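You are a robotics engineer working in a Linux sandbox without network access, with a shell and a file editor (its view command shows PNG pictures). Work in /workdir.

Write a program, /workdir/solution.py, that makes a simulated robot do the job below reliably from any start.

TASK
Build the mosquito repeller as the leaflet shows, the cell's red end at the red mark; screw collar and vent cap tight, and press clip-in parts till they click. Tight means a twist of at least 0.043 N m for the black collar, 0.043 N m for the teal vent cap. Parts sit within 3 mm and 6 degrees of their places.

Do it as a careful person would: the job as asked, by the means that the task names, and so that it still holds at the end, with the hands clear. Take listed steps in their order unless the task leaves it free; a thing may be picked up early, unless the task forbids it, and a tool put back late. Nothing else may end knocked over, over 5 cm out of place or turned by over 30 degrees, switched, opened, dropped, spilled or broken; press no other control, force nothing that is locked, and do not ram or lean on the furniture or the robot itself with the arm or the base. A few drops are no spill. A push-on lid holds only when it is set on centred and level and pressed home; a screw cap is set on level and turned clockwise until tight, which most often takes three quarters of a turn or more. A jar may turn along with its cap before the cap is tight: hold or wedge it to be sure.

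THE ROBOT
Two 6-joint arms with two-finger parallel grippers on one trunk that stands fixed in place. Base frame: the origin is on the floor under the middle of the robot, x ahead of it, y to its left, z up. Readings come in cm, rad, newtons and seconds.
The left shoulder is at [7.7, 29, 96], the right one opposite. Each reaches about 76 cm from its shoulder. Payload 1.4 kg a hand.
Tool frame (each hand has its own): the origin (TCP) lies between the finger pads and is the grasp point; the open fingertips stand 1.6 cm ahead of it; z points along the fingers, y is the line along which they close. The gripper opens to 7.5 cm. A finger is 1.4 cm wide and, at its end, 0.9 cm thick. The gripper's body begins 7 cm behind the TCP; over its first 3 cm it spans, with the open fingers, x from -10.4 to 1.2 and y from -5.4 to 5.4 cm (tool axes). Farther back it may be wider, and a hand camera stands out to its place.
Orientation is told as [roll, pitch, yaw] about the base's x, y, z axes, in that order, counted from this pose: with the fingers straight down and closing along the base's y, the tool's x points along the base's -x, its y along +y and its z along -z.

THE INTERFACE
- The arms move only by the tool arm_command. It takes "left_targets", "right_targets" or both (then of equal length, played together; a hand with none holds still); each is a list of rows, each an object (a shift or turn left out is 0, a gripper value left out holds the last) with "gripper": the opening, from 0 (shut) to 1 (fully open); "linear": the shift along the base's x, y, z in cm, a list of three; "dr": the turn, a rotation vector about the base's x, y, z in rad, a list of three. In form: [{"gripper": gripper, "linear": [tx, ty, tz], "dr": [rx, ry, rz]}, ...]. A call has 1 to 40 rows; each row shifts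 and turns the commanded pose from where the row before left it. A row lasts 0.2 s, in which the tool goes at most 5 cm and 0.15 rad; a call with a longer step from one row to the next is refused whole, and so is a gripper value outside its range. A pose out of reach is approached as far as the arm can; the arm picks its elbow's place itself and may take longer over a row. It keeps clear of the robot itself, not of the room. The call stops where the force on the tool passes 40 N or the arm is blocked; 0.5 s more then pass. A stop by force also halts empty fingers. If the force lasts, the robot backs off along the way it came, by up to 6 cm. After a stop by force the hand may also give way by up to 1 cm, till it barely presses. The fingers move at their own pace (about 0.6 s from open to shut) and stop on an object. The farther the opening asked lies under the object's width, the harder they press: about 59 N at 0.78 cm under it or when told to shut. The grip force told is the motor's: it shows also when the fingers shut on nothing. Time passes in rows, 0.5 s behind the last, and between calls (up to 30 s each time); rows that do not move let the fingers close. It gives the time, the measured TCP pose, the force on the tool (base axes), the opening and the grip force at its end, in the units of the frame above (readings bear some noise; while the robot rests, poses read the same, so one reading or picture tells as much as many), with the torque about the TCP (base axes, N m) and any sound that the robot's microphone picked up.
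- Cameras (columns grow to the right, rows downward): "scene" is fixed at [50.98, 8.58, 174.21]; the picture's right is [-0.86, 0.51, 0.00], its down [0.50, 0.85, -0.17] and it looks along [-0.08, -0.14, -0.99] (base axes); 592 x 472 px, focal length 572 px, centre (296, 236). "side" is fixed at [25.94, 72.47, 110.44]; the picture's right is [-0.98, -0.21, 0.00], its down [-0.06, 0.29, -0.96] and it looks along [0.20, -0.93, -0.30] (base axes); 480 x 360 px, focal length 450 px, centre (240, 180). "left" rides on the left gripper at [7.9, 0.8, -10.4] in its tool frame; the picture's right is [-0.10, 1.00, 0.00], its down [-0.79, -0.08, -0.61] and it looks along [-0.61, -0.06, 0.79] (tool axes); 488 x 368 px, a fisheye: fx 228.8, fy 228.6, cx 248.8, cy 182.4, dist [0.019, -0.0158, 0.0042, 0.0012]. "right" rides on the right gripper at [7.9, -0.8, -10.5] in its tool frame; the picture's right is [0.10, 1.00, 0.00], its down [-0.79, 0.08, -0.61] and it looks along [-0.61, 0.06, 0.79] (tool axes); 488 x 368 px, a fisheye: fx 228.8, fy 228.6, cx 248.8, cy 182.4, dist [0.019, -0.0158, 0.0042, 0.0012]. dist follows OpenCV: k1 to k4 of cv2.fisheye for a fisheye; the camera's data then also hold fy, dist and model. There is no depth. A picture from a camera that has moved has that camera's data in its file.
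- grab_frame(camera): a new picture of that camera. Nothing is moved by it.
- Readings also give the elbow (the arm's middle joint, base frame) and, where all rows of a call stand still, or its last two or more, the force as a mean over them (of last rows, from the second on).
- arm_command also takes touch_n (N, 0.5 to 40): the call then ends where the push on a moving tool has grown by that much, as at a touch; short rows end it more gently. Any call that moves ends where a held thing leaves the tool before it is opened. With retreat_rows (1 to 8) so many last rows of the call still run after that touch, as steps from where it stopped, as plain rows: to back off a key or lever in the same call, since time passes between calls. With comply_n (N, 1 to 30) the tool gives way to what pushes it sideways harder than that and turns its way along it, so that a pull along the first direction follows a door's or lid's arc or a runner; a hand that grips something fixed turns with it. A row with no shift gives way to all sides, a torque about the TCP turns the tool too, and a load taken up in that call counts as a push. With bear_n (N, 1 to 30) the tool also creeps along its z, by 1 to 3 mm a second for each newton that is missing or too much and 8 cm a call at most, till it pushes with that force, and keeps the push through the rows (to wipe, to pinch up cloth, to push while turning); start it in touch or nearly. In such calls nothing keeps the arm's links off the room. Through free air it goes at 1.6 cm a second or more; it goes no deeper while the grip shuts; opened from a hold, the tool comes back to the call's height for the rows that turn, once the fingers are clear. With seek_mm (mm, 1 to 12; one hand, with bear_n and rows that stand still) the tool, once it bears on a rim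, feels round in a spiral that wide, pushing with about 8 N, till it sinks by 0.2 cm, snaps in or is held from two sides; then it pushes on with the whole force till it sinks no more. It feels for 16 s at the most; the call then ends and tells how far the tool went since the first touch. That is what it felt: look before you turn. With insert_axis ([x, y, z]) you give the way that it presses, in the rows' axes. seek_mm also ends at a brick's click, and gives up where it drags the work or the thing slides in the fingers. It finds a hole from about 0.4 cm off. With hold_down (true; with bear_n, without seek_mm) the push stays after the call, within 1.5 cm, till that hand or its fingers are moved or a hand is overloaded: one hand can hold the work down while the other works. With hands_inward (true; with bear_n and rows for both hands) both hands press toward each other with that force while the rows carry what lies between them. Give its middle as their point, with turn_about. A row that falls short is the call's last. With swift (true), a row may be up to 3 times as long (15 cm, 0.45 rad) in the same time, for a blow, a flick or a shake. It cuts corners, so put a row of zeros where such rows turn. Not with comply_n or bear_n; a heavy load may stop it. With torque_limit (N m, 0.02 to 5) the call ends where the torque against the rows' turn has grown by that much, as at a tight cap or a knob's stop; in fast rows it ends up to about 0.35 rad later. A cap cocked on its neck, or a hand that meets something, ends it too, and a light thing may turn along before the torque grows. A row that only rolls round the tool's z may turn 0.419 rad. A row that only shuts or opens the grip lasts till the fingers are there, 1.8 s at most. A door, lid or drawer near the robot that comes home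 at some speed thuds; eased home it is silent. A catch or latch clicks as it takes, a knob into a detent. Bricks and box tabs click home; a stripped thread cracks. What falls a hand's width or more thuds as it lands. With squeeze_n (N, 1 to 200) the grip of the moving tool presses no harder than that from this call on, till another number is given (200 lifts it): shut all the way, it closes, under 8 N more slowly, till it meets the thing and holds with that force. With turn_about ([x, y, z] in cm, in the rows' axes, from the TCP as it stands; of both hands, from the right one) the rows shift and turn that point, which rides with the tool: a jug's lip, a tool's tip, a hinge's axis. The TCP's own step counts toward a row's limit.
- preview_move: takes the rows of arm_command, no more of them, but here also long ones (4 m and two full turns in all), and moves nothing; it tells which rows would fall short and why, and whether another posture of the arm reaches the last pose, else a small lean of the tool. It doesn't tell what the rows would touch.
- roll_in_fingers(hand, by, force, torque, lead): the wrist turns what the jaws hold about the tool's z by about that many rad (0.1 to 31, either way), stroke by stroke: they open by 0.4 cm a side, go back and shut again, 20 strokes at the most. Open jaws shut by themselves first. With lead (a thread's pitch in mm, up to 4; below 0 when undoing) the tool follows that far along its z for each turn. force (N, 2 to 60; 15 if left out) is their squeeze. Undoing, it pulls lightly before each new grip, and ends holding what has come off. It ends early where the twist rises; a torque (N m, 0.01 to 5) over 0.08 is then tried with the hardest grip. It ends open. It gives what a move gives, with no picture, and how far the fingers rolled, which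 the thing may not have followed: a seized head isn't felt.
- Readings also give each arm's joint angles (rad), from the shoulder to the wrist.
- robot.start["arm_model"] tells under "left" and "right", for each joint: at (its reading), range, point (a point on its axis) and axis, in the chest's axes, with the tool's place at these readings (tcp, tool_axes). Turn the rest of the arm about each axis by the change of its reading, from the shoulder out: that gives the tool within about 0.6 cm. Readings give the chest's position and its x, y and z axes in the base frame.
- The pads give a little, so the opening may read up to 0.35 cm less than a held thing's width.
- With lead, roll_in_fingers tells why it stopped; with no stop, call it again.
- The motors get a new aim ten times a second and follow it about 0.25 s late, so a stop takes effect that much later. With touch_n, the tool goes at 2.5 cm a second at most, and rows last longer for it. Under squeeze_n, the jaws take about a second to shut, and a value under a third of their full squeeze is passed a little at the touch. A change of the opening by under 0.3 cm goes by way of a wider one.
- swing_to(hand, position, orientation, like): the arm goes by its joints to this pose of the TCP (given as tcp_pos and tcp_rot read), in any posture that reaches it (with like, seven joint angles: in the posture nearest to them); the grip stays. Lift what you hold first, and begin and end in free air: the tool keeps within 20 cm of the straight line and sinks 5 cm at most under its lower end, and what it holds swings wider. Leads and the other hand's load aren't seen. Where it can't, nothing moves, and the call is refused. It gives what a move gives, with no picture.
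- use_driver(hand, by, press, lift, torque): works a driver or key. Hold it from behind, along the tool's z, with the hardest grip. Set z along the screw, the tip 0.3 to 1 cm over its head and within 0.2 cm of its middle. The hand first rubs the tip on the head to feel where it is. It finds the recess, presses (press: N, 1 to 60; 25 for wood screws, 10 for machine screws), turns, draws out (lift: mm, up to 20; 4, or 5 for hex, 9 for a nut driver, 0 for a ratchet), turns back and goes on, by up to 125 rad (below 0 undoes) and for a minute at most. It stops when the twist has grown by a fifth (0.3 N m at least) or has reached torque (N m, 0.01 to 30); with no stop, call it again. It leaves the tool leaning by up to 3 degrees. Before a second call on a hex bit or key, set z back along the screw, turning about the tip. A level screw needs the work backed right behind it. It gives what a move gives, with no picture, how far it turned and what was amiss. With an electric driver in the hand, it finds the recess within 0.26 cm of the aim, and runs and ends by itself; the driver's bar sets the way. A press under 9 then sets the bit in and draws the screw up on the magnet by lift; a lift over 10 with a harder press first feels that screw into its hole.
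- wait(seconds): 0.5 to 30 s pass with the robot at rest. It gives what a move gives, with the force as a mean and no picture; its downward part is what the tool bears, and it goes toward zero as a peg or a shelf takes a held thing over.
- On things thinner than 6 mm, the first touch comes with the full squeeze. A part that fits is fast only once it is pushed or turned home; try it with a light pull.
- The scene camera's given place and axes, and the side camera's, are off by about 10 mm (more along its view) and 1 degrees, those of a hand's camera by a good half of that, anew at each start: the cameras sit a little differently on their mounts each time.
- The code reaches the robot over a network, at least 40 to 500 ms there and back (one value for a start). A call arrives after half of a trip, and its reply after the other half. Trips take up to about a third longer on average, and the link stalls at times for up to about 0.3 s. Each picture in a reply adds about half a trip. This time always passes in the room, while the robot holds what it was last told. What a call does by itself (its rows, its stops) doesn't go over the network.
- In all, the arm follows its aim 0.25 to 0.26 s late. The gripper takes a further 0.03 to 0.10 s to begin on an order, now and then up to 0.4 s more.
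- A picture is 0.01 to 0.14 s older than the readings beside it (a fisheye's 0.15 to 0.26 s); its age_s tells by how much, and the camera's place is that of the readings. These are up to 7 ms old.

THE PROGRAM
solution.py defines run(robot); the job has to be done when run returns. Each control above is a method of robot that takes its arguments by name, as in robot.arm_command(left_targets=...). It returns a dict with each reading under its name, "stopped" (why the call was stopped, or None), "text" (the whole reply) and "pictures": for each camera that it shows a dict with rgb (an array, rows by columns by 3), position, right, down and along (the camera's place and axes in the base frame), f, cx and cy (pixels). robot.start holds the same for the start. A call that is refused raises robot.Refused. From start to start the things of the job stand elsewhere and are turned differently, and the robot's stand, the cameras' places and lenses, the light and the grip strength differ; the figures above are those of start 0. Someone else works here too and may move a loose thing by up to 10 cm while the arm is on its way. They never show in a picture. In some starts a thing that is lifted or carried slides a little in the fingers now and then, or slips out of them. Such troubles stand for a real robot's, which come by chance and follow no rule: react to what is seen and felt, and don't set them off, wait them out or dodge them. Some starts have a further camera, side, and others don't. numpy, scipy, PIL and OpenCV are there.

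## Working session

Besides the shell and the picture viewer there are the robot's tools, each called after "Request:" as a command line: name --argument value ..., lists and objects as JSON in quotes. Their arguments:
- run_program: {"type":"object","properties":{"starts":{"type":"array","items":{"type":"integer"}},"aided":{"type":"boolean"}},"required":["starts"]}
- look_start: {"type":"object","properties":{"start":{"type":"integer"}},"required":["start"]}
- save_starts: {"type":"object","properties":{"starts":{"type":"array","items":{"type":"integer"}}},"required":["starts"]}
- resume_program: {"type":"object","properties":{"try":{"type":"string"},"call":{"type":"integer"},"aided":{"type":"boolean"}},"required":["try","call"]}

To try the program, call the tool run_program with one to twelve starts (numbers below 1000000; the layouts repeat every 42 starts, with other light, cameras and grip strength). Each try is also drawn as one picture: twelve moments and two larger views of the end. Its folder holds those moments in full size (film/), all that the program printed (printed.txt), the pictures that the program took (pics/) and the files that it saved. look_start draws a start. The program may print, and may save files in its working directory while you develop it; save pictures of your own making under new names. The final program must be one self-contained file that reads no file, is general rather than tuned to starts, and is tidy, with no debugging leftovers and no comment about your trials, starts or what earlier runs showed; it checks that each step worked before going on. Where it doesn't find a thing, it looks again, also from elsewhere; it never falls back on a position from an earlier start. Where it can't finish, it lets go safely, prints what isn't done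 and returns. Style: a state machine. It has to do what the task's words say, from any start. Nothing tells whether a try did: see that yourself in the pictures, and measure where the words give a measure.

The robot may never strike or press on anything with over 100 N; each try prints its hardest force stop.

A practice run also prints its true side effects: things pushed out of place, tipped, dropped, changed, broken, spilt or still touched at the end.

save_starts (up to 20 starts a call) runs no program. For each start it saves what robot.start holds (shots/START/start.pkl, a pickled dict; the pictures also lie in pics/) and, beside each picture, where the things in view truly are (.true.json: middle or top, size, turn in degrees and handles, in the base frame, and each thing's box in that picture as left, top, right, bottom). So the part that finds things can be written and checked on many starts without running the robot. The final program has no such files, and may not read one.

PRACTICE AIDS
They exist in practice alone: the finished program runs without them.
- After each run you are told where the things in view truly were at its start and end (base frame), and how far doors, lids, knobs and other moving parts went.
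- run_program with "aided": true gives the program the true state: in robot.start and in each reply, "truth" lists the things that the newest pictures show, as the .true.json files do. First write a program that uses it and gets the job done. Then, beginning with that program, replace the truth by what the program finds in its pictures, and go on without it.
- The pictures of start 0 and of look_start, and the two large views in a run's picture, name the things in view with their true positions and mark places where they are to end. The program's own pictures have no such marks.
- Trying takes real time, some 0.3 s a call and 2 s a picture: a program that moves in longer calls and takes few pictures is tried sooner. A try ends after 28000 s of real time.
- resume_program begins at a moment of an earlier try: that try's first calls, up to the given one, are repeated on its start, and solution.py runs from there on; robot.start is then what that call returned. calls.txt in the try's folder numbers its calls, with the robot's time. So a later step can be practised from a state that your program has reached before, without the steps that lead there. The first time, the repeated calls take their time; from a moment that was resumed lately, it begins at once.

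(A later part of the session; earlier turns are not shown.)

```bash
cd /workdir && cat src/h_find.py src/j_bench.py
```

```text
# ---------------------------------------------------------------- finding parts

RESTING = spread(0.3, 0.3, 0.01, 0.002, 0.002, 0.2)
LEANING = spread(0.3, 0.3, 0.3, 0.2, 0.2, 0.2)


def over(platform, X, inset=0.0):
    """Which points lie over the pad or the foot."""
    return (np.abs((X[..., :2] - platform.T[:2, 3]) @ platform.T[:2, :2]) < platform.shape.corners[:, :2].max(0) - inset).all(-1)


def laid(shape, R, middle, level):
    """Poses with attitudes R, the shape's middle over given points and its lowest point at a level."""
    T = pose(R, middle - R @ shape.middle)
    T[..., 2, 3] = level - (R[..., 2, :] @ shape.corners.T).min(-1)
    return T


def trust(view, X):
    return np.minimum(1.0, (22 / norm(X - view.eye, axis=-1)) ** 2)


class Search:
    """Looks for one part in some views: colour tells where, and edges tell exactly how it lies.

    The part may lie on the table or on a platform: the pad, or the foot with what is fitted to it.
    """

    def __init__(self, name, views, scene, platform=None):
        self.name, self.shape, self.part = name, SHAPES[name], PARTS[name]
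        self.scene = [thing for thing in scene if thing.name != name]
        self.platform, self.on_foot = platform, platform and platform.name == "foot"
        self.top = FOOT_TOP if self.on_foot else PAD_TOP
        parts = [thing for thing in self.scene if thing.name in PARTS
                 and (platform not in (thing, thing.base) or not self.on_foot or thing.shape.colour == self.shape.colour)]
        leaflet = [thing for thing in scene if thing.name == "leaflet"]
        self.all = [(view, blanked, blanked.without(leaflet)) for view in views for blanked in [view.without(parts)]]
        self.near = self.all
        skin = self.shape.skin[self.shape.skin[:, 7] != UNKNOWN]
        self.skin = skin[np.random.default_rng(0).permutation(len(skin))[:100]]

    def peaks(self, grid, count):
        """Where on the table the views agree that there is something of the part's colour."""
        level = np.where(over(self.platform, grid), self.top, 0)
        size = np.sort(np.ptp(self.shape.corners, axis=0))
        score = -1
        for height in (0.5 * size[0], min(2, 0.7 * np.ptp(self.shape.corners[:, 2]))):
            X = grid + (level + height)[..., None] * EZ
            votes, voters = 0, 0.2
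            for _, _, view in self.all:
                uv, weight = view.project(X), trust(view, X)
                votes, voters = votes + weight * view.likeness(uv, self.shape.colour), voters + weight * view.shows(uv)
            score = np.maximum(score, votes / voters)
        score, peaks = cv2.GaussianBlur(score, (0, 0), 0.25 * size[1] / (grid[1, 0, 0] - grid[0, 0, 0])), []
        while len(peaks) < count and score.max() > (0 if peaks else -0.2):
            peaks.append(grid.reshape(-1, 3)[score.argmax()])
            score[norm(grid - peaks[-1], axis=-1) < self.shape.radius + 0.5] = -1
        return peaks

    def focus(self, point):
        order = np.argsort([norm(view.eye - point) + 99 * ~view.shows(view.project(point + 2 * EZ)) for _, view, _ in self.all])
        self.near = [self.all[k] for k in order[:4]]

    def scores(self, poses, edges=1.0):
        """For many poses: how well skin colours and edges fit, on average over the views."""
        turn, shift = np.swapaxes(poses[:, :3, :3], 1, 2), poses[:, None, :3, 3]
        X, normals = self.skin[:, :3] @ turn + shift, self.skin[:, 3:6] @ turn
        total = weights = 0
        for _, view, coloured in self.near:
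            facing = np.maximum(normals @ unit(view.eye - X[0].mean(0)), 0)
            score = 4 * (coloured.likeness(view.project(X), self.skin[:, 7].astype(int)) * facing) @ self.skin[:, 6] / self.skin[:, 6].sum()
            if edges:
                eyes = ((view.eye - shift) @ poses[:, :3, :3])[:, 0]
                points, along, _, _, _, shown = self.shape.outline(eyes, 1 + len(self.shape.edges) // 110)
                uv = view.project(points @ turn + shift)
                tangent = view.project((points + 0.05 * along) @ turn + shift) - uv
                score += 2 * edges * (view.edginess(uv, tangent) * shown).mean(1)
            total, weights = total + trust(view, X[0, 0]) * score, weights + trust(view, X[0, 0])
        return total / weights

    def climb(self, poses, starts, sigma, plan):
        """A random search that narrows down; plan gives, for each round, tries and the weight of edges."""
        rng, best = np.random.default_rng(0), np.atleast_2d(starts)
        for k, (count, edges) in enumerate(plan):
            tries = np.vstack([best, best[rng.integers(len(best), size=count)] + rng.normal(size=(count, len(sigma))) * sigma * 0.6 ** k])
            scores = self.scores(poses(tries), edges)
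            best = tries[np.argsort(-scores)[:max(3, count // 12)]]
        return scores.max(), poses(best)[0]

    def resting(self, rest, point, level, near):
        def poses(p):
            return laid(self.shape, about(2, p[:, 2]) @ rest, np.c_[p[:, :2], 0 * p[:, 0]], level)
        plain = self.part.turns == 0 and abs(rest[2, 2]) > 0.99
        starts = np.c_[np.tile(point[:2], (24, 1)), np.arange(24) * np.pi / 12]
        plan = [(40, 0), (30, 0), (20, 1)] if plain else [(240, 0), (120, 0), (80, 1), (50, 1), (40, 1)]
        return self.climb(poses, starts, np.array([near, near, 0.3]), plan)

    def guesses(self, peak):
        """Poses around a peak that fit: (score, pose, covariance, how odd it would be)."""
        near = 0.3 + 0.15 * self.shape.radius
        levels = [TABLE] * int(~over(self.platform, peak, 2 * near)) + [TABLE + self.top] * int(over(self.platform, peak, -2 * near))
        found = [(*self.resting(rest, peak, level, near), RESTING, 0.06 * (k > 0) + 0.06 * (rest[2, 2] < -0.9))
                 for (k, rest), level in product(enumerate(self.part.rests), levels)]
        found.sort(key=lambda guess: guess[3] - guess[0])
        found = found[:3]
        by_rim = over(self.platform, peak, -self.shape.radius - 1) and not over(self.platform, peak, self.shape.radius)
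        if self.on_foot or by_rim and self.name != "foot":
            def poses(p):
                R = Rotation.from_rotvec(p[:, 3:]).as_matrix()
                return pose(R, p[:, :3] - R @ self.shape.middle)
            for T in (found[0][1], laid(self.shape, self.part.rests[0], peak, TABLE + self.top - 0.8)):
                start = np.r_[apply(T, self.shape.middle), rotation_vector(T[:3, :3])]
                plan = [(300, 0), (200, 0), (120, 1), (80, 1), (60, 1)]
                found.append((*self.climb(poses, start, np.array([0.4] * 3 + [0.4, 0.4, 0.6]), plan), LEANING, 0.12))
        best = max(guess[0] for guess in found)
        return [(like, cov, odd + 0.06 * (cov is LEANING and like[2, 2] < -0.3))
                for score, T, cov, odd in found if score > best - 0.2 for like in self.lookalikes(T, cov is LEANING)]

    def lookalikes(self, T, leaning):
        """Poses that fill nearly the same space."""
        turns = about(2, {"shell": [0, QUARTER], "refill": [0, QUARTER], "foot": [0, np.pi]}.get(self.name, [0]))
        if self.name != "cover" and (leaning or abs(T[2, 2]) < 0.2):
            turns = [*turns, *(INVERTED @ turns)]
        return [T @ pose(turn, self.shape.middle - turn @ self.shape.middle) for turn in turns]

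    def trial(self, T, cov, odd):
        thing, views = Thing(self.name, T, cov, level=cov is not LEANING), [view for view, _, _ in self.near]
        edges = refine(thing, views, self.scene)
        return thing, edges, colour_match(thing, [view for _, _, view in self.near], self.scene), odd

    def rated(self, trials):
        """The trials' things with their ratings, best first."""
        most_edges, most_area = (max(1, *(trial[k][1] for trial in trials)) for k in (1, 2))
        for thing, edges, colour, odd in trials:
            thing.rating = 1.3 * (edges[0] - 0.35 * edges[1]) / most_edges + colour[0] / most_area - odd
        return sorted((trial[0] for trial in trials), key=lambda thing: -thing.rating)

    def run(self, grid):
        """Candidates over a grid of table points, best first."""
        found = []
        if self.part.hollow and not self.on_foot:
            hollow = self.platform.T[:3, 3] + [*self.part.hollow[:2], 0]
            if norm(grid - hollow, axis=-1).min() < 1:
                self.focus(hollow)
                T = self.resting(self.part.rests[0], hollow, TABLE + PAD_TOP - self.part.hollow[2], 0.03)[1]
                found = self.rated([self.trial(T, spread(0.1, 0.1, 0.01, 0.005, 0.005, 0.2), -0.15)])
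        for peak in self.peaks(grid, 3):
            if max((thing.rating for thing in found), default=0) > 0.7:
                break
            self.focus(peak)
            found += self.rated([self.trial(*guess) for guess in self.guesses(peak)])
        return sorted(found, key=lambda thing: -thing.rating)


def colour_match(thing, views, scene):
    """The summed likeness of a thing's visible skin, and that skin's area (px)."""
    skins = [(view, *view.skin(thing, scene)) for view in views]
    return np.sum([(view.likeness(uv, colours) @ area, area.sum()) for view, uv, colours, area in skins], 0)


def turned_to_tabs(ring, views):
    """The ring's pose with its x through the two silver tabs, which are bluer than the rest."""
    turns = about(2, np.arange(72) * np.pi / 72)
    X = apply(ring.T, np.array([(r, y, 2.2) for r in (-1.15, -0.9, 0.9, 1.15) for y in (-0.08, 0.08)]) @ turns.transpose(0, 2, 1))
    score = np.zeros(len(turns))
    for view in views:
        if unit(view.eye - ring.middle) @ ring.T[:3, 2] > 0.3:
            uv = view.project(X)
            blue = view.sample(uv) @ [-1, 0, 1] / (view.sample(uv).sum(-1) + 10)
            shown = view.shows(uv)
            score += trust(view, ring.middle) ** 2 * ((blue - np.median(blue[shown]) if shown.any() else 0 * blue) * shown).sum(1)
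    return ring.T @ pose(turns[score.argmax()])


def turned_to_mark(thing, views, scene):
    """The pose of the shell or the refill, turned half round if its window or label is on the other side."""
    skin = thing.shape.skin
    mark = skin[~np.isin(skin[:, 7], (thing.shape.colour, UNKNOWN))]

    def evidence(T):
        X, total = apply(T, mark[:, :3] + 0.05 * mark[:, 3:6]), 0
        for view in views:
            uv, facing = view.project(X), unit(view.eye - X[0]) @ T[:3, :3] @ mark[0, 3:6]
            contrast = view.likeness(uv, int(mark[0, 7])) - view.likeness(uv, thing.shape.colour)
            clear = view.unhidden(X, [other for other in scene if other.name != thing.name])
            total += max(facing - 0.1, 0) * trust(view, X[0]) * (contrast * clear).mean()
        return total

    return max((thing.T, thing.T @ pose(about(2, np.pi))), key=evidence)


def refine(thing, views, scene, reaches=(4, 3, 2, 2)):
    """Fits one thing to views that stay as they are."""
    if thing.name in ("ring", "shell", "refill"):
        prior = thing.cov
        adjust(views, [thing], [thing], scene, reaches[:2])
        thing.T, thing.cov = turned_to_tabs(thing, views) if thing.name == "ring" else turned_to_mark(thing, views, scene), prior
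    return adjust(views, [thing], [thing], scene, reaches)[thing.name]


def rating(thing, views, scene):
    """How well a thing fits the views as it stands: about 1 if it is there, below 0 if not."""
    matched, seen = adjust(views, [thing], [], scene, [2])[thing.name]
    likeness, area = colour_match(thing, views, scene)
    return 1.3 * (matched - 0.35 * seen) / max(seen, 1) + likeness / max(area, 1)


# ---------------------------------------------------------------- what is where

LYING_STILL = spread(0.15, 0.15, 0.005, 0.001, 0.001, 0.03)
SURVEY = {"right": [((-2, -8), 0), ((-1, -20), -0.6), ((-2, -2), 0.5), ((1, -16), 0.4)],
          "left": [((-2, 8), 0), ((-3, 26), 0.3), ((-2, 2), -0.4), ((1, 22), -0.7)]}


class Bench:
    """The things on the table, as the hands' cameras have seen them. The pad fixes the frame."""

    def __init__(self, robot):
        self.sounds = []
        self.hands = [Hand(robot, name, self.sounds) for name in ("left", "right")]
        self.things, self.lost, self.views = {"trunk": Thing("trunk", np.eye(4))}, {}, []
        views = [hand.view_of(robot.start["pictures"][hand.name]) for hand in self.hands]
        self.place_pad(views + [View(robot.start["pictures"]["scene"])])
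        self.lost, self.sought = {name: None for name in PARTS}, set()

    def place_pad(self, views):
        grid = table_grid((25, -35), (65, 20), 1)
        maps = [pad_evidence(view, shifted(np.tile(view.T, (grid.size // 3, 1, 1)), -grid.reshape(-1, 3)), 1.6) for view in views]
        total = sum(cv2.dilate(m.reshape(grid.shape[:2]), np.ones((5, 5))) for m in maps)
        self.pad = self.things["pad"] = Thing("pad", pose(t=grid.reshape(-1, 3)[cv2.GaussianBlur(total, (0, 0), 1.5).argmax()]))
        self.things["leaflet"] = Thing("leaflet", pose(about(1, -0.94), (12.8, 9.5, 0)), base=self.pad)

    @property
    def scene(self):
        return list(self.things.values())

    def relief(self, *without):
        """The heights to keep above; where a lost part may be, that is its own height."""
        things, blanket = [thing for thing in self.scene if thing.name not in without], 0
        for name, place in self.lost.items():
            height = np.ptp(SHAPES[name].corners[:, 2]) + PAD_TOP
            if place is None:
                blanket = max(blanket, min(height, 9))
            else:
                things.append(Thing("area", pose(t=(*place[:2], TABLE)), shape=Shape(WOOD, 9).drum(13, 0, height)))
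        return Relief(things, blanket)

    def use(self, hand):
        """Gets the other hand out of the way."""
        for other in self.hands:
            if other is not hand:
                other.park(self.relief())

    def place(self, found):
        """Notes where a part is; what is fitted to it goes along."""
        self.lost.pop(found.name, None)
        self.sought.discard(found.name)
        for thing in self.scene:
            if thing.base and thing.base.name == found.name:
                thing.base = found
        self.things[found.name] = found

    def lose(self, name):
        self.lost[name] = self.things.pop(name).middle

    def look(self, hand, name=None):
        """Takes a picture and fits the camera, the held part and the things in view to it.

        Returns the view; the named part gets a rating of how well it was seen.
        """
        view = hand.snap()
        if hand.held:
            hand.check_grip(view, self.scene)
            view = view.without([Thing(hand.held.name, view.T @ inverse(hand.mount) @ hand.held.T)], 5)
        expected, prior, scene = view.T, view.cov, self.scene
        near = [thing for thing in scene if thing.name in PARTS and norm(thing.middle - view.eye) < 32
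                and view.shows(view.project(apply(thing.T, thing.shape.corners))).mean() > 0.2]
        located = hand.locate(view, [self.pad, *near], scene)
        if name in self.things:
            target = self.things[name].base or self.things[name]
            target.cov = target.cov + spread(0.3, 0.3, 0, 0, 0, 0.05)
            group = [thing for thing in scene if target in (thing, thing.base)]
            start = nudged(target.T, best_nudge(view, group, scene, target.T[:3, 3], target.cov))
            adjust([view], group, [target], scene, FINE[1:], [start])
        if located:
            loose = [thing for thing in scene if thing.name in PARTS and not thing.base and any(thing in (t, t.base) for t in near)]
            for thing in loose:
                thing.cov = LYING_STILL.copy() if thing.level else thing.cov + spread(*[0.1] * 3, *[0.02] * 3)
            start, view.T = view.T, expected
            adjust([view], [self.pad, *near], [view, *loose], scene, (3, 2, 2), [start])
            hand.cal.learn(view.sensitivity, prior, gap(view.T, expected), view.cov + spread(*[0.02] * 3, *[0.001] * 3))
            self.balance(hand, view)
            self.views = [*self.views[-11:], view]
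        if name in self.things:
            self.things[name].rating = rating(self.things[name], [view], scene)
        return view

    def measure(self, name, views):
        """A fitted part as the views show it, and how far its highest end stands above its place."""
        home, scene = self.things[name], self.scene
        pivot = lever(home.T[:3, 3] - home.middle)
        cov = pivot @ spread(0.04, 0.04, 0.3, 0.05, 0.05, 0.01) @ pivot.T
        fits = [Thing(name, home.T, cov) for _ in range(2)]
        for seen, step in zip(fits, (np.zeros(6), best_nudge(views[-1], [home], scene, home.T[:3, 3], cov))):
            adjust(views, [seen], [seen], scene, FINE[2:], [nudged(home.T, step)])
            seen.rating = rating(seen, views, scene)
        best = fits[1] if fits[1].rating > fits[0].rating + 0.15 else fits[0]
        ends = np.outer(home.shape.corners[:, 2], EZ)
        return best, (apply(best.T, ends) - apply(home.T, ends))[:, 2].max()

    def check_around(self, view, point, needed=None):
        """Gives up the places of loose parts near a point that the view does not confirm."""
        strays = {needed} if needed and self.things[needed].rating < FOUND and not self.things[needed].base else set()
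        for thing in self.scene if view in self.views else ():
            if thing.name in PARTS and not thing.base and norm(thing.middle[:2] - point[:2]) < 20:
                shown = view.skin(thing, self.scene)[2].sum()
                if shown > max(40, 0.4 * view.skin(thing, [], masked=False)[2].sum()) and rating(thing, [view], self.scene) < 0.1:
                    strays.add(thing.name)
        for name in strays:
            self.lose(name)
        if strays:
            self.views = [view]
            raise Trouble("no longer in its place: " + ", ".join(PARTS[name].title for name in strays))

    def balance(self, hand, view):
        """Takes the pad's colour as the camera's grey."""
        uv = view.skin(self.pad, self.scene)[0]
        if len(uv) > 300 and len(hand.whites) < 6:
            hand.whites.append(np.median(view.sample(uv), 0))
            hand.white[:] = np.median(hand.whites, 0)
            for old in self.views:
                old.maps.pop("colours", None)

    def look_at(self, hand, point, distance, name=None, **where):
        relief = self.relief()
        T, cost = hand.vantage(point, distance, relief, **where)
        if cost < 100:
            self.use(hand)
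            hand.travel(T, relief)
            self.look(hand, name)

    def nearest_hand(self, point):
        return min(self.hands, key=lambda hand: norm(point - hand.chain.base) + 15 * bool(hand.held))

    def search(self, name, grid):
        """Looks for a part in the recent views and keeps it if it is found."""
        found, foot = [], self.things.get("foot")
        for platform in (self.pad, foot) if self.views else ():
            if platform is self.pad or foot and name != "foot" and over(foot, grid, -1).any() and not (found and found[0].rating > FOUND):
                found = sorted(found + Search(name, self.views, self.scene, platform).run(grid), key=lambda thing: -thing.rating)
        if found and found[0].rating > FOUND:
            self.place(found[0])
        elif name in self.things:
            self.lose(name)
        return found[0] if found else None

    def survey(self, turn=0.0):
        """Looks over the whole table and searches it for the parts that are lost."""
        self.views, centre = [], self.pad.T[:3, 3]
        for hand in reversed(self.hands):
            for offset, bearing in SURVEY[hand.name]:
                self.look_at(hand, centre + [*offset, 0], 33, bearing=bearing + turn)
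        grid, guesses = table_grid(centre[:2] - [16, 34], centre[:2] + [13, 42], 0.4), {}
        for name in [name for name in PARTS if name in self.lost]:
            guesses[name] = self.search(name, grid)
        for name, guess in guesses.items():
            if name in self.lost and guess:
                self.lost[name] = guess.middle

    def look_around(self, point, distance, turn=0.0, name=None):
        """Looks at a place from two sides."""
        hand = self.nearest_hand(point)
        for bearing, slant in ((-0.6, 0.45), (0.6, 0.7)):
            self.look_at(hand, point, distance, name, bearing=bearing + wrap(turn, 1.5), slant=slant)

    def inspect(self, name, point, reach, distance, turn=0.0):
        """Searches a place for a part, with fresh views."""
        self.views = []
        self.look_around(point, distance, turn)
        return self.search(name, table_grid(point[:2] - reach, point[:2] + reach, 0.3))

    def find_lost(self, turn, needed):
        """Looks for lost parts around where they were, and for those that are needed now all over the table."""
        for name, place in list(self.lost.items()):
            if place is not None and (name in needed or name not in self.sought):
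                self.sought.add(name)
                self.inspect(name, place, 13, 27, turn)
        if set(needed) & set(self.lost):
            self.survey(wrap(turn + 0.3, 1.2))
```

```bash
cd /workdir && cat src/i_plan.py dev/stub.py dev/devrun.py
```

```text
# ---------------------------------------------------------------- planning grips

FINGERTIP = 1.6
YAWS = np.arange(16) * np.pi / 8
SLACK = np.pi / 18      # a part that is let go at this tilt falls onto its base


def between_fingers(tools, points):
    """For each tool pose: which points lie in front of the fingers' faces."""
    x, _, z = np.moveaxis((points - tools[..., None, :3, 3]) @ tools[..., :3, :3], -1, 0)
    return (z < FINGERTIP - 0.1) & (z > -1.5) & (x < 0.55) & (x > finger_side(z)[0] + 0.15)


def tried_before(hand, tools, shunned):
    """The price for tool poses that are like grips (hand and tool pose) which have failed."""
    return sum(1.5 * (np.abs(tools - tool)[..., :3, :3].max((-1, -2)) < 0.45) for other, tool in shunned if other is hand)


def squared_up(name, T):
    """A round part's pose, turned about its own axis so that its y is level."""
    return T if PARTS[name].turns else T @ pose(about(2, np.arctan2(T[2, 1], T[2, 0])))


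def aligned(name, T, like):
    """A round part's pose, turned about its own axis to be like another."""
    return T if PARTS[name].turns else pose(turn_onto(like[:3, 2], T[:3, 2]) @ like[:3, :3], T[:3, 3])


def gripped(name, T):
    """Where the shutting fingers put a part that had pose T in the tool frame."""
    R, by_ends = T[:3, :3], abs(T[1, 2]) > 0.8
    centre = SHAPES[name].middle if by_ends else PARTS[name].band[1] * EZ
    if by_ends or len(PARTS[name].widths) > 1:
        across = R[:, np.abs(R[1]).argmax()]
        R = turn_onto(across, np.sign(across[1]) * EY) @ R
    else:
        R = turn_onto(R[:, 2], unit(R[:, 2] * [1, 0, 1])) @ R
    return pose(R, apply(T, centre) * [1, 0, 1] - R @ centre)


def seat_poses(name, carrier):
    """The poses in which the part is home in its carrier."""
    part = PARTS[name]
    turns = np.arange(part.turns) * 2 * np.pi / part.turns if part.turns else YAWS
    return carrier.T @ part.seat @ pose(about(2, turns))


@dataclass
class Leg:
    """One grip by one hand, which takes a part to one of some equivalent poses."""
    hand: Hand
    grip: np.ndarray
    width: float
    goals: np.ndarray
    final: bool
    cost: float


class Planner:
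    """Finds the cheapest way from where a part lies to its seat, setting it down three times at the most.

    Costs are kept for each hand, direction of closing and kind of grip (tilt, depth and offset).
    A bold planner also tries grips off the middle and close to other things.
    """

    def __init__(self, name, bench, bold=False):
        self.name, self.part, self.shape, self.bench, self.bold = name, PARTS[name], SHAPES[name], bench, bold
        self.relief, part = bench.relief(name), self.part
        tilts, depths, offsets = (g.ravel() for g in np.meshgrid(
            np.arange(-18, 18) * np.pi / 18 if not bold else np.arange(-36, 36) * np.pi / 36,
            [-0.15, 0.05, 0.25, 0.45, 0.8, 1.5], [0, -0.3, 0.3] if bold else [0]))
        R = about(1, tilts) @ DOWN
        kinds = pose(R, part.band[1] * EZ + R[..., 2] * (depths - FINGERTIP)[:, None] + R[..., 0] * offsets[:, None])
        flank = np.outer(np.linspace(part.band[0], part.band[2], 40), EZ)
        contact = between_fingers(kinds, flank).mean(1) * (part.band[2] - part.band[0])
        contact = np.minimum(contact, 5 * np.maximum(depths, 0) + 2 * np.cos(tilts) ** 2)
        firm = contact > 0.28
        self.weakness = 0.5 / np.minimum(contact[firm], 1.6) + np.abs(offsets[firm])
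        closings = YAWS if len(part.widths) == 1 else np.arange(4) * QUARTER
        self.widths = np.resize(part.widths, len(closings))
        self.grips = pose(about(2, closings))[:, None] @ kinds[firm]
        traits = np.c_[tilts, depths, offsets][firm]
        apart = [np.abs(wrap(traits[:, None] + [turn, 0, 0] - traits)).sum(2) for turn in (-SLACK, SLACK)]
        self.beside = [np.where(d.min(1) < 0.01, d.argmin(1), np.arange(len(d))) for d in apart]

    def room(self, T, width, gap, tight=False):
        return np.concatenate([self.relief.close_room(batch, width, min(Arm.OPEN, width + gap), tight)
                               for batch in np.array_split(T, 1 + len(T) // 2000)])

    def costs(self, poses, lift, kinds=True, narrow=False, upright=2):
        """For part poses: the cost of each grip with each hand; infinite where it can't be done."""
        tool_z, tool_y = (np.einsum("pi,aki->pak", poses[:, 2, :3], self.grips[..., :3, k]) for k in (2, 1))
        high = (poses @ [0, 0, self.part.band[1], 1])[:, 2, None, None] > TABLE + 4
        likely = (np.abs(tool_y) < (0.75 if narrow else 0.3)) & (-tool_z > np.where(high, 0.1, 0.45)) & kinds
        cost = np.full((len(self.bench.hands), *likely.shape), np.inf, np.float32)
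        for width in set(self.widths) - {np.inf}:
            at = np.nonzero(likely & (self.widths == width)[:, None])
            T = poses[at[0]] @ self.grips[at[1:]]
            reach = np.array([np.minimum(hand.cal.solve(T)[1], hand.cal.solve(shifted(T, lift * EZ))[1])
                              for hand in self.bench.hands])
            price, open_ = np.full(len(T), np.inf), reach.max(0) > 0.05
            for gap, tight, extra in ((1.6, False, 0), (0.7, False, 0.5), (0.5, True, 1.5))[:1 + narrow + (narrow and self.bold)]:
                room = self.room(T[open_], width, gap, tight)
                price[open_] = np.where(room > 0.03, extra + 3 * np.maximum(0.3 - room, 0), np.inf)
                open_ &= np.isinf(price)
            price += upright * np.arccos(np.minimum(-tool_z[at], 1)) ** 2 + 4 * tool_y[at] ** 2
            for k in range(len(cost)):
                cost[(k, *at)] = np.where(reach[k] > 0.05, price + 3 * np.maximum(0.3 - reach[k], 0), np.inf)
        return cost

    def steady_rests(self):
        if self.name in ("cell", "wick"):
            return [LYING]
        return [rest for rest in self.part.rests if np.abs(rest[2]).max() > 0.99 and rest[2, 2] > -0.9]

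    def stops(self, rests, *wishes):
        """Poses in which the part can be set down on a flat, free spot, some near given points, and a price for each."""
        pad = self.bench.pad.T[:3, 3]
        spots = (pad * [1, 1, 0] + table_grid((-10, -21), (8, 24), 1.0)).reshape(-1, 3)
        levels = self.relief.height(spots, self.relief.exact)
        around = self.relief.height(spots[:, None] + 4 * about(2, YAWS)[..., 0], self.relief.coarse)
        crowd = (around - levels[:, None]).clip(0, 4).mean(1) + 99 * (levels > TABLE + PAD_TOP + 0.1)
        wishes = [(np.clip(pad[0], 33, 38), 0.3 * pad[1]), pad[:2] - [3, 5], *(point[:2] for point in wishes)]
        found = []
        for rest in rests:
            outline = self.shape.edges[::1 + len(self.shape.edges) // 60, :3]
            low = (outline @ rest[2]) < (outline @ rest[2]).min() + 0.4
            for yaw in YAWS if len(self.part.widths) > 1 or abs(rest[2, 2]) < 0.99 else [0]:
                poses = laid(self.shape, np.tile(about(2, yaw) @ rest, (len(spots), 1, 1)), spots, levels)
                X = outline @ poses[0, :3, :3].T + poses[:, None, :3, 3]
                free = self.relief.height(X, self.relief.coarse).max(1) < levels + 0.1
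                free &= (over(self.bench.pad, X[:, low], 1.0) | (levels < TABLE + 0.1)[:, None]).all(1)
                free[free] = norm(X[free][:, low, None, :2] - pad[:2] - HOLLOWS, axis=3).min((1, 2), initial=9) > 1.3
                for wish in wishes:
                    price = norm(spots[:, :2] - wish, axis=1) + 4 * crowd + 99 * ~free
                    k = price.argmin()
                    if price[k] < 99:
                        found.append((squared_up(self.name, poses[k]), 0.2 * crowd[k] + 0.5 * (rest is not self.part.rests[0])))
                        free &= norm(spots - spots[k], axis=1) > 3
        return np.array([T for T, _ in found]).reshape(-1, 4, 4), np.array([price for _, price in found])

    def turns(self):
        return pose(about(2, [0] if self.part.turns else YAWS))

    def any_turn(self, cost):
        """Costs where the part may be turned about its own axis at will."""
        return np.broadcast_to(cost.min(-2, keepdims=True), cost.shape) if not self.part.turns else cost

    def homes(self, seats):
        """The cost of each grip at the seat. A screwed part needs room for strokes."""
        X = apply(seats[0], self.shape.skin[:, :3])
        lift = (self.relief.height(X, self.relief.exact) - X[:, 2]).max() + 1.5
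        home = self.costs(shifted(seats[:self.part.turns or 1], self.part.spare * EZ), lift, narrow=True, upright=12).min(1)
        if self.part.fixing == SCREW:
            home = np.max([np.roll(home, k, 1) for k in range(4)], 0)
        return 2 * self.any_turn(home)

    def first_leg(self, shunned=()):
        """The next grip on the way to the seat, or None."""
        start = squared_up(self.name, self.bench.things[self.name].T)
        seats = seat_poses(self.name, self.bench.things[self.part.carrier])
        pick, home = self.costs(start[None], 3.0, narrow=True)[:, 0] + self.weakness, self.homes(seats)
        for costs, hand in zip(pick, self.bench.hands):
            costs += tried_before(hand, start @ self.grips, shunned)
        options = [(pick + home, seats, True)]
        stops, here, there = (), start[:3, 3], seats[0, :3, 3]
        if (pick + home).min() > 4.5 and np.isfinite(pick).any():
            stops, prices = self.stops(self.steady_rests(), here, there, (here + there) / 2)
        if len(stops):
            useful = np.isfinite(pick).any((0, 1)) | np.isfinite(home).any((0, 1)) | (self.weakness < 1)
            take = self.any_turn(self.costs(stops, 3.0, useful | useful[self.beside].any(0)))
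            put = np.minimum(take, np.minimum(*(take[..., k] for k in self.beside)) + 0.7)
            onward = (take + (home + self.weakness)[:, None]).min((0, 2, 3)) + prices + 3
            for _ in range(2):
                later = (put + onward[:, None, None]).min(1) + self.weakness
                onward = np.minimum(onward, (take + later[:, None]).min((0, 2, 3)) + prices + 4)
            k = ((pick[:, None] + put).min((0, 2, 3)) + onward).argmin()
            options.append((pick + put[:, k] + onward[k], stops[k] @ self.turns(), False))
        cost, goals, final = min(options, key=lambda option: option[0].min())
        if not np.isfinite(cost).any():
            return None
        h, a, k = np.unravel_index(cost.argmin(), cost.shape)
        return Leg(self.bench.hands[h], self.grips[a, k], self.widths[a], goals, final, cost.min())


def freeing_leg(name, bench, shunned=()):
    """Any pinch that gets a part out of a tight place, or None. It has no goal of its own."""
    T, shape, relief = squared_up(name, bench.things[name].T), SHAPES[name], bench.relief(name)
    X = apply(T, np.vstack([shape.skin[::1 + len(shape.skin) // 400, :3], shape.edges[shape.edges[:, 15] < SIDE, :3]]))
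    tilts, depths, offsets = (g.ravel() for g in np.meshgrid(
        np.arange(-3, 6) * np.pi / 18, np.arange(-0.35, 0.36, 0.07) * np.ptp(X[:, 2]), np.arange(-0.6, 0.61, 0.2) * shape.radius))
    legs = []
    for axis, side, lean in product(T[:3, :3].T, (-1, 1), (0, -0.2, 0.2)):
        if abs(axis[2]) > 0.72:
            continue
        frame = about(2, np.arctan2(-side * axis[0], side * axis[1])) @ about(0, lean)
        R, y = frame @ about(1, tilts) @ DOWN, X @ frame[:, 1]
        tools = pose(R, X.mean(0) + np.c_[offsets, 0 * offsets, -depths] @ frame.T - FINGERTIP * R[..., 2])
        faced, shallower = (between_fingers(shifted(tools, rise * frame[:, 2]), X) for rise in (0, 0.2))
        low, high, inner_low, inner_high = (sign * np.where(mask, sign * y, -999).max(1) for mask in (faced, shallower) for sign in (-1, 1))
        contacts = [faced & (np.abs(y - end[:, None]) < 0.08) for end in (low, high)]
        near, far = (mask @ X / np.maximum(mask.sum(1), 1)[:, None] for mask in contacts)
        skew, widths = angle_between(unit(far - near), frame[:, 1]), high - low
        firm = (skew < 0.5) & (inner_high - inner_low > np.maximum(widths - 0.15, 0.5)) & (widths < Arm.OPEN - 0.6)
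        if not firm.any():
            continue
        tools = shifted(tools, np.outer((low + high) / 2 - tools[:, :3, 3] @ frame[:, 1], frame[:, 1]))[firm]
        least, most = widths[firm].min(), widths[firm].max()
        cost = (2 * tilts ** 2 + 2 * skew + np.abs(offsets) / shape.radius + 2 / (1 + np.minimum(*(mask.sum(1) for mask in contacts))))[firm]
        cost += 3 * abs(lean) + 99 * (relief.close_room(tools, least, most + 0.5, tight=True) < 0.03)
        cost += 1.5 * (relief.close_room(tools, least, most + 1.0) < 0.1)
        for hand in bench.hands:
            reach = np.minimum(hand.cal.solve(tools)[1], hand.cal.solve(shifted(tools, 3 * EZ))[1])
            total = cost + 3 * np.maximum(0.3 - reach, 0) + 99 * (reach < 0.05) + tried_before(hand, tools, shunned)
            k = total.argmin()
            legs.append(Leg(hand, inverse(T) @ tools[k], widths[firm][k], None, False, total[k]))
    return min((leg for leg in legs if leg.cost < 99), key=lambda leg: leg.cost, default=None)


def better_place(bench):
    """A grip on the foot's socket and a shift that slide the foot to where the left hand works at ease, or None."""
    foot, hand, relief = bench.things["foot"], bench.hands[0], bench.relief("foot")

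    def distance(shifts):
        marks = apply(foot.T, [(SOCKET_X, 0, 0), (0, 0, 0), (BAY_X - 2, 0, 0)])
        return norm((marks + shifts[:, None] - hand.chain.base)[..., :2], axis=2).max(1)

    shifts = (table_grid((-14, -4), (0, 16), 1.0) * [1, 1, 0]).reshape(-1, 3)
    rim = apply(foot.T, foot.shape.edges[::3, :3])
    ends, pad = rim + shifts[:, None], bench.pad.T[:3, 3]
    swept = rim + (shifts[:, None] * np.linspace(0.1, 1, 16)[:, None])[:, :, None]
    cost = np.maximum(distance(shifts) - 38, 0) + 0.2 * norm(shifts, axis=1)
    cost += 3 * (relief.height(swept[:, 4:], relief.coarse) > TABLE + 0.1).any((1, 2))
    cost += 99 * ((relief.height(swept, relief.fine) > TABLE + 0.1).any((1, 2))
                  | (ends[..., 0].min(1) < pad[0] - 15) | (ends[..., 1].mean(1) > pad[1] + 40))
    shift = shifts[cost.argmin()]
    if cost.min() > 99 or distance(np.zeros((1, 3)))[0] < max(43, distance(shift[None])[0] + 2):
        return None
    closings, tilts = (g.ravel() for g in np.meshgrid(np.arange(4), np.arange(-3, 5) * np.pi / 18))
    R = about(2, closings * QUARTER) @ about(1, tilts) @ DOWN
    tips = [SOCKET_X, 0, FOOT_TOP + 0.15] + np.outer(0.6 * np.abs(np.sin(tilts)), EZ)
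    tools, widths = foot.T @ pose(R, tips - FINGERTIP * R[..., 2]), np.where(closings % 2, 4.88, 4.26)
    reach = np.min([hand.cal.solve(shifted(tools, d))[1] for d in (0 * EZ, 3 * EZ, shift)], 0)
    room = np.min([relief.close_room(shifted(tools, share * shift), 4.2, 6.6) for share in (0, 0.5, 1)], 0)
    cost = 2 * tilts ** 2 + 3 * np.maximum(0.3 - reach, 0) + 99 * ((reach < 0.05) | (room < 0))
    k = cost.argmin()
    return Leg(hand, inverse(foot.T) @ tools[k], widths[k], shifted(foot.T, shift), False, cost[k]) if cost[k] < 99 else None


def pressing_leg(name, bench):
    """The hand and its pose for pressing on top of a fitted part with the fingertips, or None."""
    thing, opening, relief = bench.things[name], PARTS[name].straddle, bench.relief()
    yaws, tilts = (g.ravel() for g in np.meshgrid(YAWS, np.arange(-2, 4) * np.pi / 18))
    R = about(2, yaws) @ about(1, tilts) @ DOWN
    grips = pose(R, thing.shape.corners[:, 2].max() * EZ - FINGERTIP * R[..., 2])
    tools = shifted(thing.T @ grips, 0.3 * EZ)
    room, legs = relief.close_room(tools, opening, opening, tight=True), []
    for hand in bench.hands:
        reach = np.minimum(hand.cal.solve(tools)[1], hand.cal.solve(shifted(tools, 3 * EZ))[1])
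        cost = 8 * tilts ** 2 + 3 * np.maximum(0.3 - reach, 0) + 99 * ((reach < 0.05) | (room < -0.1))
        legs.append(Leg(hand, grips[cost.argmin()], opening, None, False, cost.min()))
    return min((leg for leg in legs if leg.cost < 99), key=lambda leg: leg.cost, default=None)


def likeliest_hole(misses, play):
    """Where a hole most likely is, given the offsets at which a part has caught on its rim and its play each way."""
    grid = table_grid((-0.4, -0.4), (0.4, 0.4), 0.02)[..., :2]
    odds = (1 + (norm(grid, axis=-1) / 0.12) ** 2) ** -2.5
    for miss in misses:
        odds *= 1 - 0.92 * np.exp(-0.5 * norm((grid - miss[:2]) / play, axis=-1) ** 4)
    return np.r_[grid.reshape(-1, 2)[cv2.GaussianBlur(odds, (0, 0), 2).argmax()], 0]
import sys
sys.path.insert(0,'/workdir/dev')
import devrun as D
from devrun import *
D.QUIET=True;D.LIMIT=480
def run(robot):
    lib.MOST_TROUBLES=4
    job,state=begin(robot);job.todo=list(CHAINS[start_number()//42%4]);drive(job,state,skip=True)
"""dev wrapper: logging, checkpoints, picture records"""
import os,sys
os.environ['OMP_NUM_THREADS']=os.environ['OPENBLAS_NUM_THREADS']='1'
import lib,re,traceback,json
from lib import *
class Rob:
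    def __init__(s,r,n=0): s.r=r;s.n=n;s.start=r.start;s.Refused=r.Refused;s.truth={};s.clock=0;s.note(r.start)
    def note(s,rep):
        s.clock=rep.get('clock',s.clock);s.last=rep
        t=rep.get('truth')
        if t:
            for x in (t['things'] if isinstance(t,dict) else t):
                if x['name'] in SHORT: s.truth[SHORT[x['name']]]=x
    def __getattr__(s,k):
        f=getattr(s.r,k)
        def g(**a):
            rep=f(**a);s.n+=k!='preview_move';s.note(rep);print(s.n,k,{x:y for x,y in a.items() if 'targets' not in x},*[l for l in rep['text'].splitlines() if not re.match('chest|(left|right)_(elbow|joint)|truth',l)],sep=' | ',file=CALLS,flush=True)
            extra=[l for l in rep['text'].splitlines() if re.search('sound|heard|click|thud|crack|short|reach|clear',l,re.I) and 'seek' not in a]
            if extra or rep.get('stopped') and 'torque' not in rep['stopped']: P('   !!',(rep.get('stopped') or '').split('; the comm')[0],*extra)
            return rep
        return g
def P(*a): print(*[f'{x:.2f}' if isinstance(x,(float,np.floating)) else x for x in a],file=LOG,flush=True)
QUIET=False;LIMIT=1500
MM=np.array([10,10,10,57.3,57.3,57.3])
def f1(v): return '['+' '.join('%.1f'%x for x in v)+']'
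def record(view,things,tag,at,size):
    im=cv2.hconcat([closeup(view,at,size,240),closeup(view,at,size,240,things)]);cv2.imwrite(f'L{ROB.n:04d}_{tag}.png',im[...,::-1])
def closeup(v,X,size,n=260,things=()):
    z=unit(X-v.eye);r=unit(np.cross(z,EZ));dn=np.cross(z,r);a,b=np.meshgrid(*[np.linspace(-size,size,n)]*2)
    uv=v.project(X+a[...,None]*r+b[...,None]*dn).astype(np.float32);im=cv2.remap(v.image,uv,None,cv2.INTER_CUBIC)
    im=(255*np.clip(im/np.percentile(im,99.5),0,1)**.8).astype(np.uint8)
    for t in things:
        Q=v.contour(t,things)[0]-v.eye;Q=Q*(norm(X-v.eye)/(Q@z))[:,None]
        for p in Q: cv2.circle(im,tuple(np.round((np.array([p@r,p@dn])/size+1)/2*(n-1)*16).astype(int)),10,(255,0,255),-1,cv2.LINE_AA,4)
    return im
def true_rel(name,ref='foot'):
    t,f=ROB.truth.get(name),ROB.truth.get(ref)
    if not t or not f: return ''
    d=(np.array(t['centre'])-f['centre'])@about(2,np.radians(f['yaw']));return f"TRUE {name} rel {d[0]:.2f} {d[1]:.2f} z{t['foot_top_z'][0]-75:.1f}-{t['foot_top_z'][1]-75:.1f} t{t['tilt']} y{wrap(t['yaw']-f['yaw'],360):.0f}"
_look=Bench.look
_snap=Hand.snap
def snap(hand):
    v=_snap(hand)
    if BENCH is not None:
        keep=BENCH.views;BENCH.views=[]
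        Pk(open(f'K{ROB.n:04d}.pkl','wb')).dump((BENCH,hand.name,LOOKING,pack(ROB.last['pictures'][hand.name]),ROB.truth));BENCH.views=keep
    return v
Hand.snap=snap;BENCH=ROB=None
def replay(f):
    """bench, hand, name, truth; hand.snap gives the recorded picture"""
    b,h,name,pic,tr=Up(open(f,'rb')).load();hand=b.hands[h=='right'];pic=unpack(pic);hand.snap=lambda:hand.view_of(pic);return b,hand,name,tr
def look(b,hand,name=None):
    global BENCH,LOOKING
    BENCH,LOOKING=b,name
    e=hand.tool;t0=b.things[name].T if name in b.things else None;h0=hand.held.T if hand.held else None
    v=_look(b,hand,name);o=[f'  #{ROB.n} look {hand.name[0]}','' if b.views and b.views[-1] is v else 'NOLOC',f1(gap(hand.tool,e)*MM)]
    things=b.scene
    if name in b.things: t=b.things[name];o+=[name,t.rating,f1(gap(t.T,t0)*MM)];at,size=t.middle,min(t.shape.radius,4)+1
    if hand.held:
        o+=['held',hand.held.rating,f1(gap(hand.held.T,h0)*MM)];w=Thing(hand.held.name,v.T@inverse(hand.mount)@hand.held.T);things=things+[w];at,size=w.middle-.5*EZ,w.shape.radius+1
    if name in b.things or hand.held:
        u=copy(v);u.free=hand.view_of(ROB.last['pictures'][hand.name]).free if 'pictures' in ROB.last and ROB.last['pictures'] else v.free;record(u,things,name or 'held',at,size)
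    if not QUIET or 'NOLOC' in o: P(*o)
    return v
Bench.look=look
_search=Bench.search
def search(b,name,grid):
    t=_search(b,name,grid);tr=ROB.truth.get(name);e='';bad=False
    if t and tr and 'pad' in ROB.truth: e=f1((t.middle-b.pad.middle-tr['centre']+ROB.truth['pad']['centre'])*10)+f" tilt {np.degrees(np.arccos(np.clip(t.T[2,2],-1,1))):.0f}/{tr['tilt']} yaw {np.degrees(np.arctan2(t.T[1,0],t.T[0,0])):.0f}/{tr['yaw']}"
    if e: bad=norm(t.middle-b.pad.middle-tr['centre']+ROB.truth['pad']['centre'])>.3 or abs(np.degrees(np.arccos(np.clip(t.T[2,2],-1,1)))-tr['tilt'])>8 or (PARTS[name].turns and abs(wrap(np.degrees(np.arctan2(t.T[1,0],t.T[0,0]))-tr['yaw'],360/PARTS[name].turns))>6 and tr['tilt']<30)
    if not QUIET or not t or t.rating<.5 or bad: P('  search',name,t and t.rating,e)
    return t
Bench.search=search
_measure=Bench.measure
def measure(b,name,views):
    t,e=_measure(b,name,views);P('  seen',name,len(views),t.rating,'rise',e,true_rel(name)[10+len(name):]);return t,e
Bench.measure=measure
_follow=Arm.follow
def follow(h,path,opening=None,free=True,ease=True,**k):
    u=h.u[5]
    try: _follow(h,path,opening,free,ease,**k)
    except Stopped as e:
        if not ease: TW.append('%.1f:STOP'%(u-h.u[5]))
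        raise
    if not ease: TW.append('%.1f:%.2f'%(u-h.u[5],h.twist))
Arm.follow=follow;TW=[]
_nudge=Arm.nudge
def nudge(h,step,free=True):
    u=h.u;sd=h.cal.side.copy();_nudge(h,step,free);print(ROB.n,h.name[0],int(free),*np.round(np.r_[step*1000,(h.u-u)*1000,sd],1),file=NUDGES,flush=True)
Arm.nudge=nudge;NUDGES=open('/dev/null','w')
lib.print=P;LOG=sys.stdout
class Pk(pickle.Pickler):
    def persistent_id(s,o):
        if isinstance(o,Rob): return 'rob'
        if isinstance(o,Shape): return next((k for k,v in SHAPES.items() if v is o),None)
class Up(pickle.Unpickler):
    def find_class(s,m,n): return (ROB.Refused if ROB else Exception) if n=='Refused' else super().find_class(m,n)
    def persistent_load(s,k): return ROB if k=='rob' else SHAPES[k]
def checkpoint(job,state):
    import gzip
    b=job.bench;keep=b.views;b.views=[]
    try: Pk(open(f'ck{ROB.n:04d}.pkl','wb')).dump((job,state.__name__,ROB.n,ROB.truth))
    except Exception as e: os.remove(f'ck{ROB.n:04d}.pkl')
    b.views=keep
def begin(robot,resume=None):
    global LOG,CALLS,ROB,NUDGES
    NUDGES=open('nudges.txt','w')
    LOG=open('log.txt','w');CALLS=open('replies.txt','w');ROB=Rob(robot)
    if resume:
        job,state,ROB.n,ROB.truth=Up(open(resume,'rb')).load();return job,getattr(job,state)
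    job=Job(ROB);return job,job.survey
def status(job):
    h=job.leg.hand;o=[]
    if h.held and job.leg.final:
        try:
            o+=[f1(job.offset()*10),'r%.1f/%.1f'%(job.carrier.rating,h.held.rating)]
            t,f=ROB.truth.get(job.name),ROB.truth.get('foot')
            foot=job.bench.things['foot'];W=h.tool@h.held.T
            e=(apply(W,h.held.shape.middle)-foot.middle)-(np.array(t['centre'])-f['centre']);x=unit(h.tool[:3,0]*[1,1,0])
            o+=['err',f1(np.array([e@x,e@np.cross(x,EZ),e[2]])*10),'t%.0f'%np.degrees(np.arccos(W[2,2]))]
        except Exception: pass
    return o+[true_rel(job.name)[10+len(job.name):]]
CHAINS=[STEPS,STEPS[:4],STEPS[4:8],('refill',*STEPS[8:])]
def start_number(): return int(os.getcwd().split('start')[-1])
def drive(job,state,until=None,skip=False):
    while state:
        n=state.__name__;o=[]
        if n=='finish' and skip and len(job.todo)>1:
            P('SKIP',job.name)
            if job.holding: job.hand.open_to(4);job.withdraw(job.hand)
            gone={job.name}
            for k in STEPS:
                if PARTS[k].carrier in gone: gone.add(k)
            job.todo=[k for k in job.todo if k not in gone];job.begin_part()
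            if job.todo: state=job.locate;continue
        if n=='pick': o=[job.name,job.leg.hand.name,'final' if job.leg.final else 'free' if job.leg.goals is None else 'stop',f'tilt={np.degrees(np.arccos(min(1,-(squared_up(job.name,job.bench.things[job.name].T)@job.leg.grip)[2,2]))):.0f}',job.leg.cost]
        elif n in VERBOSE: o=status(job)
        if n not in('locate','plan','approach','set_down','align','insert','sink','stroke','wind_back','check') or not QUIET:
            if TW: P('  twists',*TW);TW.clear()
            P(f'{n.upper()} #{ROB.n}',*o)
        if n not in('stroke','wind_back'): checkpoint(job,state)
        if ROB.n>LIMIT: P('LIMIT');return
        if until and until(job,state): return
        try: state=job.step(state)
        except Exception: P(traceback.format_exc()[-700:]);return
VERBOSE=('align','insert','sink','press','screw','release','caught')
```

```bash
cd /workdir && for s in 103 145 89; do echo == $s; cut -c1-150 runs/025_start$s/log.txt | head -30; done; ls runs/025_start89 | head -60 | tr '\n' ' '; cat dev/t29.py
```

```text
== 103
SURVEY #0
  search refill 0.81 [-0.0 0.1 0.2] tilt 0/0 yaw -47/135.0
  search ring 0.58 [-4.1 0.3 -0.1] tilt 90/90 yaw -9/-93.0
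  search refill 0.78 [-0.0 0.3 0.5] tilt 0/0 yaw -45/135.0
PICK #33 refill right stop tilt=0 3.71
PICK #57 refill left final tilt=0 0.45
CAUGHT #80 [0.5 -1.7 10.8] r1.2/0.9 err [0.7 -0.0 -0.4] t2 -3.54 -0.02 z3.1-8.5 t0 y1
RELEASE #98 [0.4 -1.6 0.7] r1.2/0.7 err [-0.2 -0.1 0.4] t0 -3.54 -0.16 z2.0-7.5 t1 y0
een_home([bench.look(self.hand, self.name)])
                 ~~~~~~~~~~~~~~^^^^^^^^^^^^^^^^^^^^^^^^^^^^^^^^^^^^
  File "/tmp/_joined.py", line 2225, in seen_home
    seen, rise = self.bench.measure(self.name, views)
                 ~~~~~~~~~~~~~~~~~~^^^^^^^^^^^^^^^^^^
  File "/workdir/dev/devrun.py", line 76, in measure
    t,e=_measure(b,name,views);P('  seen',name,len(views),t.rating,'rise',e,true_rel(name)[10+len(name):]);return t,e
        ~~~~~~~~^^^^^^^^^^^^^^
  File "/tmp/_joined.py", line 1764, in measure
    best = fits[fits[1].rating > fits[0].rating + 0.15]
           ~~~~^^^^^^^^^^^^^^^^^^^^^^^^^^^^^^^^^^^^^^^^
TypeError: list indices must be integers or slices, not numpy.bool

== 145
SURVEY #0
  search refill 0.84 [-0.1 -0.0 0.1] tilt 0/0 yaw -46/135.0
  search ring 0.55 [-4.2 0.4 -0.2] tilt 90/90 yaw -175/-93.0
  search refill 0.74 [-0.2 0.2 0.5] tilt 0/0 yaw -46/135.0
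PICK #33 refill right stop tilt=0 3.73
PICK #58 refill left final tilt=0 0.45
CAUGHT #89 [0.2 -1.0 10.5] r1.3/1.0 err [-0.9 -0.0 -0.6] t1 -3.54 -0.16 z3.1-8.5 t0 y0
RELEASE #101 [0.1 -1.1 0.5] r1.3/0.7 err [0.3 0.1 0.3] t1 -3.54 -0.02 z2.0-7.4 t0 y0
een_home([bench.look(self.hand, self.name)])
                 ~~~~~~~~~~~~~~^^^^^^^^^^^^^^^^^^^^^^^^^^^^^^^^^^^^
  File "/tmp/_joined.py", line 2225, in seen_home
    seen, rise = self.bench.measure(self.name, views)
                 ~~~~~~~~~~~~~~~~~~^^^^^^^^^^^^^^^^^^
  File "/workdir/dev/devrun.py", line 76, in measure
    t,e=_measure(b,name,views);P('  seen',name,len(views),t.rating,'rise',e,true_rel(name)[10+len(name):]);return t,e
        ~~~~~~~~^^^^^^^^^^^^^^
  File "/tmp/_joined.py", line 1764, in measure
    best = fits[fits[1].rating > fits[0].rating + 0.15]
           ~~~~^^^^^^^^^^^^^^^^^^^^^^^^^^^^^^^^^^^^^^^^
TypeError: list indices must be integers or slices, not numpy.bool

== 89
SURVEY #0
  search cover 1.17 [-0.1 -0.4 0.6] tilt 27/35 yaw 18/17.0
PICK #32 refill left stop tilt=20 6.90
  search refill 0.83 [0.0 -0.2 0.4] tilt 0/0 yaw -23/157.0
PICK #63 refill left final tilt=0 0.39
RELEASE #98 [0.0 1.3 0.7] r1.3/0.5 err [0.4 0.6 0.6] t0 -3.62 0.04 z2.0-7.5 t1 y-180
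een_home([bench.look(self.hand, self.name)])
                 ~~~~~~~~~~~~~~^^^^^^^^^^^^^^^^^^^^^^^^^^^^^^^^^^^^
  File "/tmp/_joined.py", line 2225, in seen_home
    seen, rise = self.bench.measure(self.name, views)
                 ~~~~~~~~~~~~~~~~~~^^^^^^^^^^^^^^^^^^
  File "/workdir/dev/devrun.py", line 76, in measure
    t,e=_measure(b,name,views);P('  seen',name,len(views),t.rating,'rise',e,true_rel(name)[10+len(name):]);return t,e
        ~~~~~~~~^^^^^^^^^^^^^^
  File "/tmp/_joined.py", line 1764, in measure
    best = fits[fits[1].rating > fits[0].rating + 0.15]
           ~~~~^^^^^^^^^^^^^^^^^^^^^^^^^^^^^^^^^^^^^^^^
TypeError: list indices must be integers or slices, not numpy.bool

K0004.pkl K0007.pkl K0010.pkl K0013.pkl K0017.pkl K0020.pkl K0023.pkl K0026.pkl K0029.pkl K0032.pkl K0035.pkl K0038.pkl K0049.pkl K0060.pkl K0063.pkl K0067.pkl K0070.pkl K0077.pkl K0080.pkl K0088.pkl K0093.pkl K0098.pkl K0103.pkl L0035_refill.png L0038_refill.png L0049_held.png L0067_refill.png L0070_refill.png L0077_foot.png L0080_foot.png L0088_foot.png L0093_foot.png L0098_foot.png L0103_refill.png calls.txt ck0000.pkl ck0026.pkl ck0032.pkl ck0046.pkl ck0055.pkl ck0063.pkl ck0073.pkl ck0077.pkl ck0089.pkl ck0093.pkl ck0098.pkl ck0101.pkl film film.png log.txt pics printed.txt replies.txt solution.py """t29.py size name run:K ... : close-ups of a part with the model as fitted"""
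import sys;sys.path.insert(0,'/workdir/dev')
from devrun import *
import devrun as D
ims=[]
for a in sys.argv[1:]:
    n,run,k,size=a.split(':');fs=glob.glob(f'/workdir/runs/{run if "_" in run else "023_start"+run}/K*.pkl');f=min(fs,key=lambda f:abs(int(f[-8:-4])-int(k)))
    b,h,name,tr=replay(f);v=D._look(b,h,name)
    t=Thing(n,h.tool@h.held.T) if h.held and h.held.name==n else b.things[n]
    v.free=h.snap().free
    im=closeup(v,t.middle,float(size),240);cv2.putText(im,f'{n} {f[-8:-4]} t{tr[n]["tilt"]}',(3,14),0,.5,(255,255,0),1)
    ims+=[im,closeup(v,t.middle,float(size),240,[t])]
save('a.png',tile(ims,4))
```

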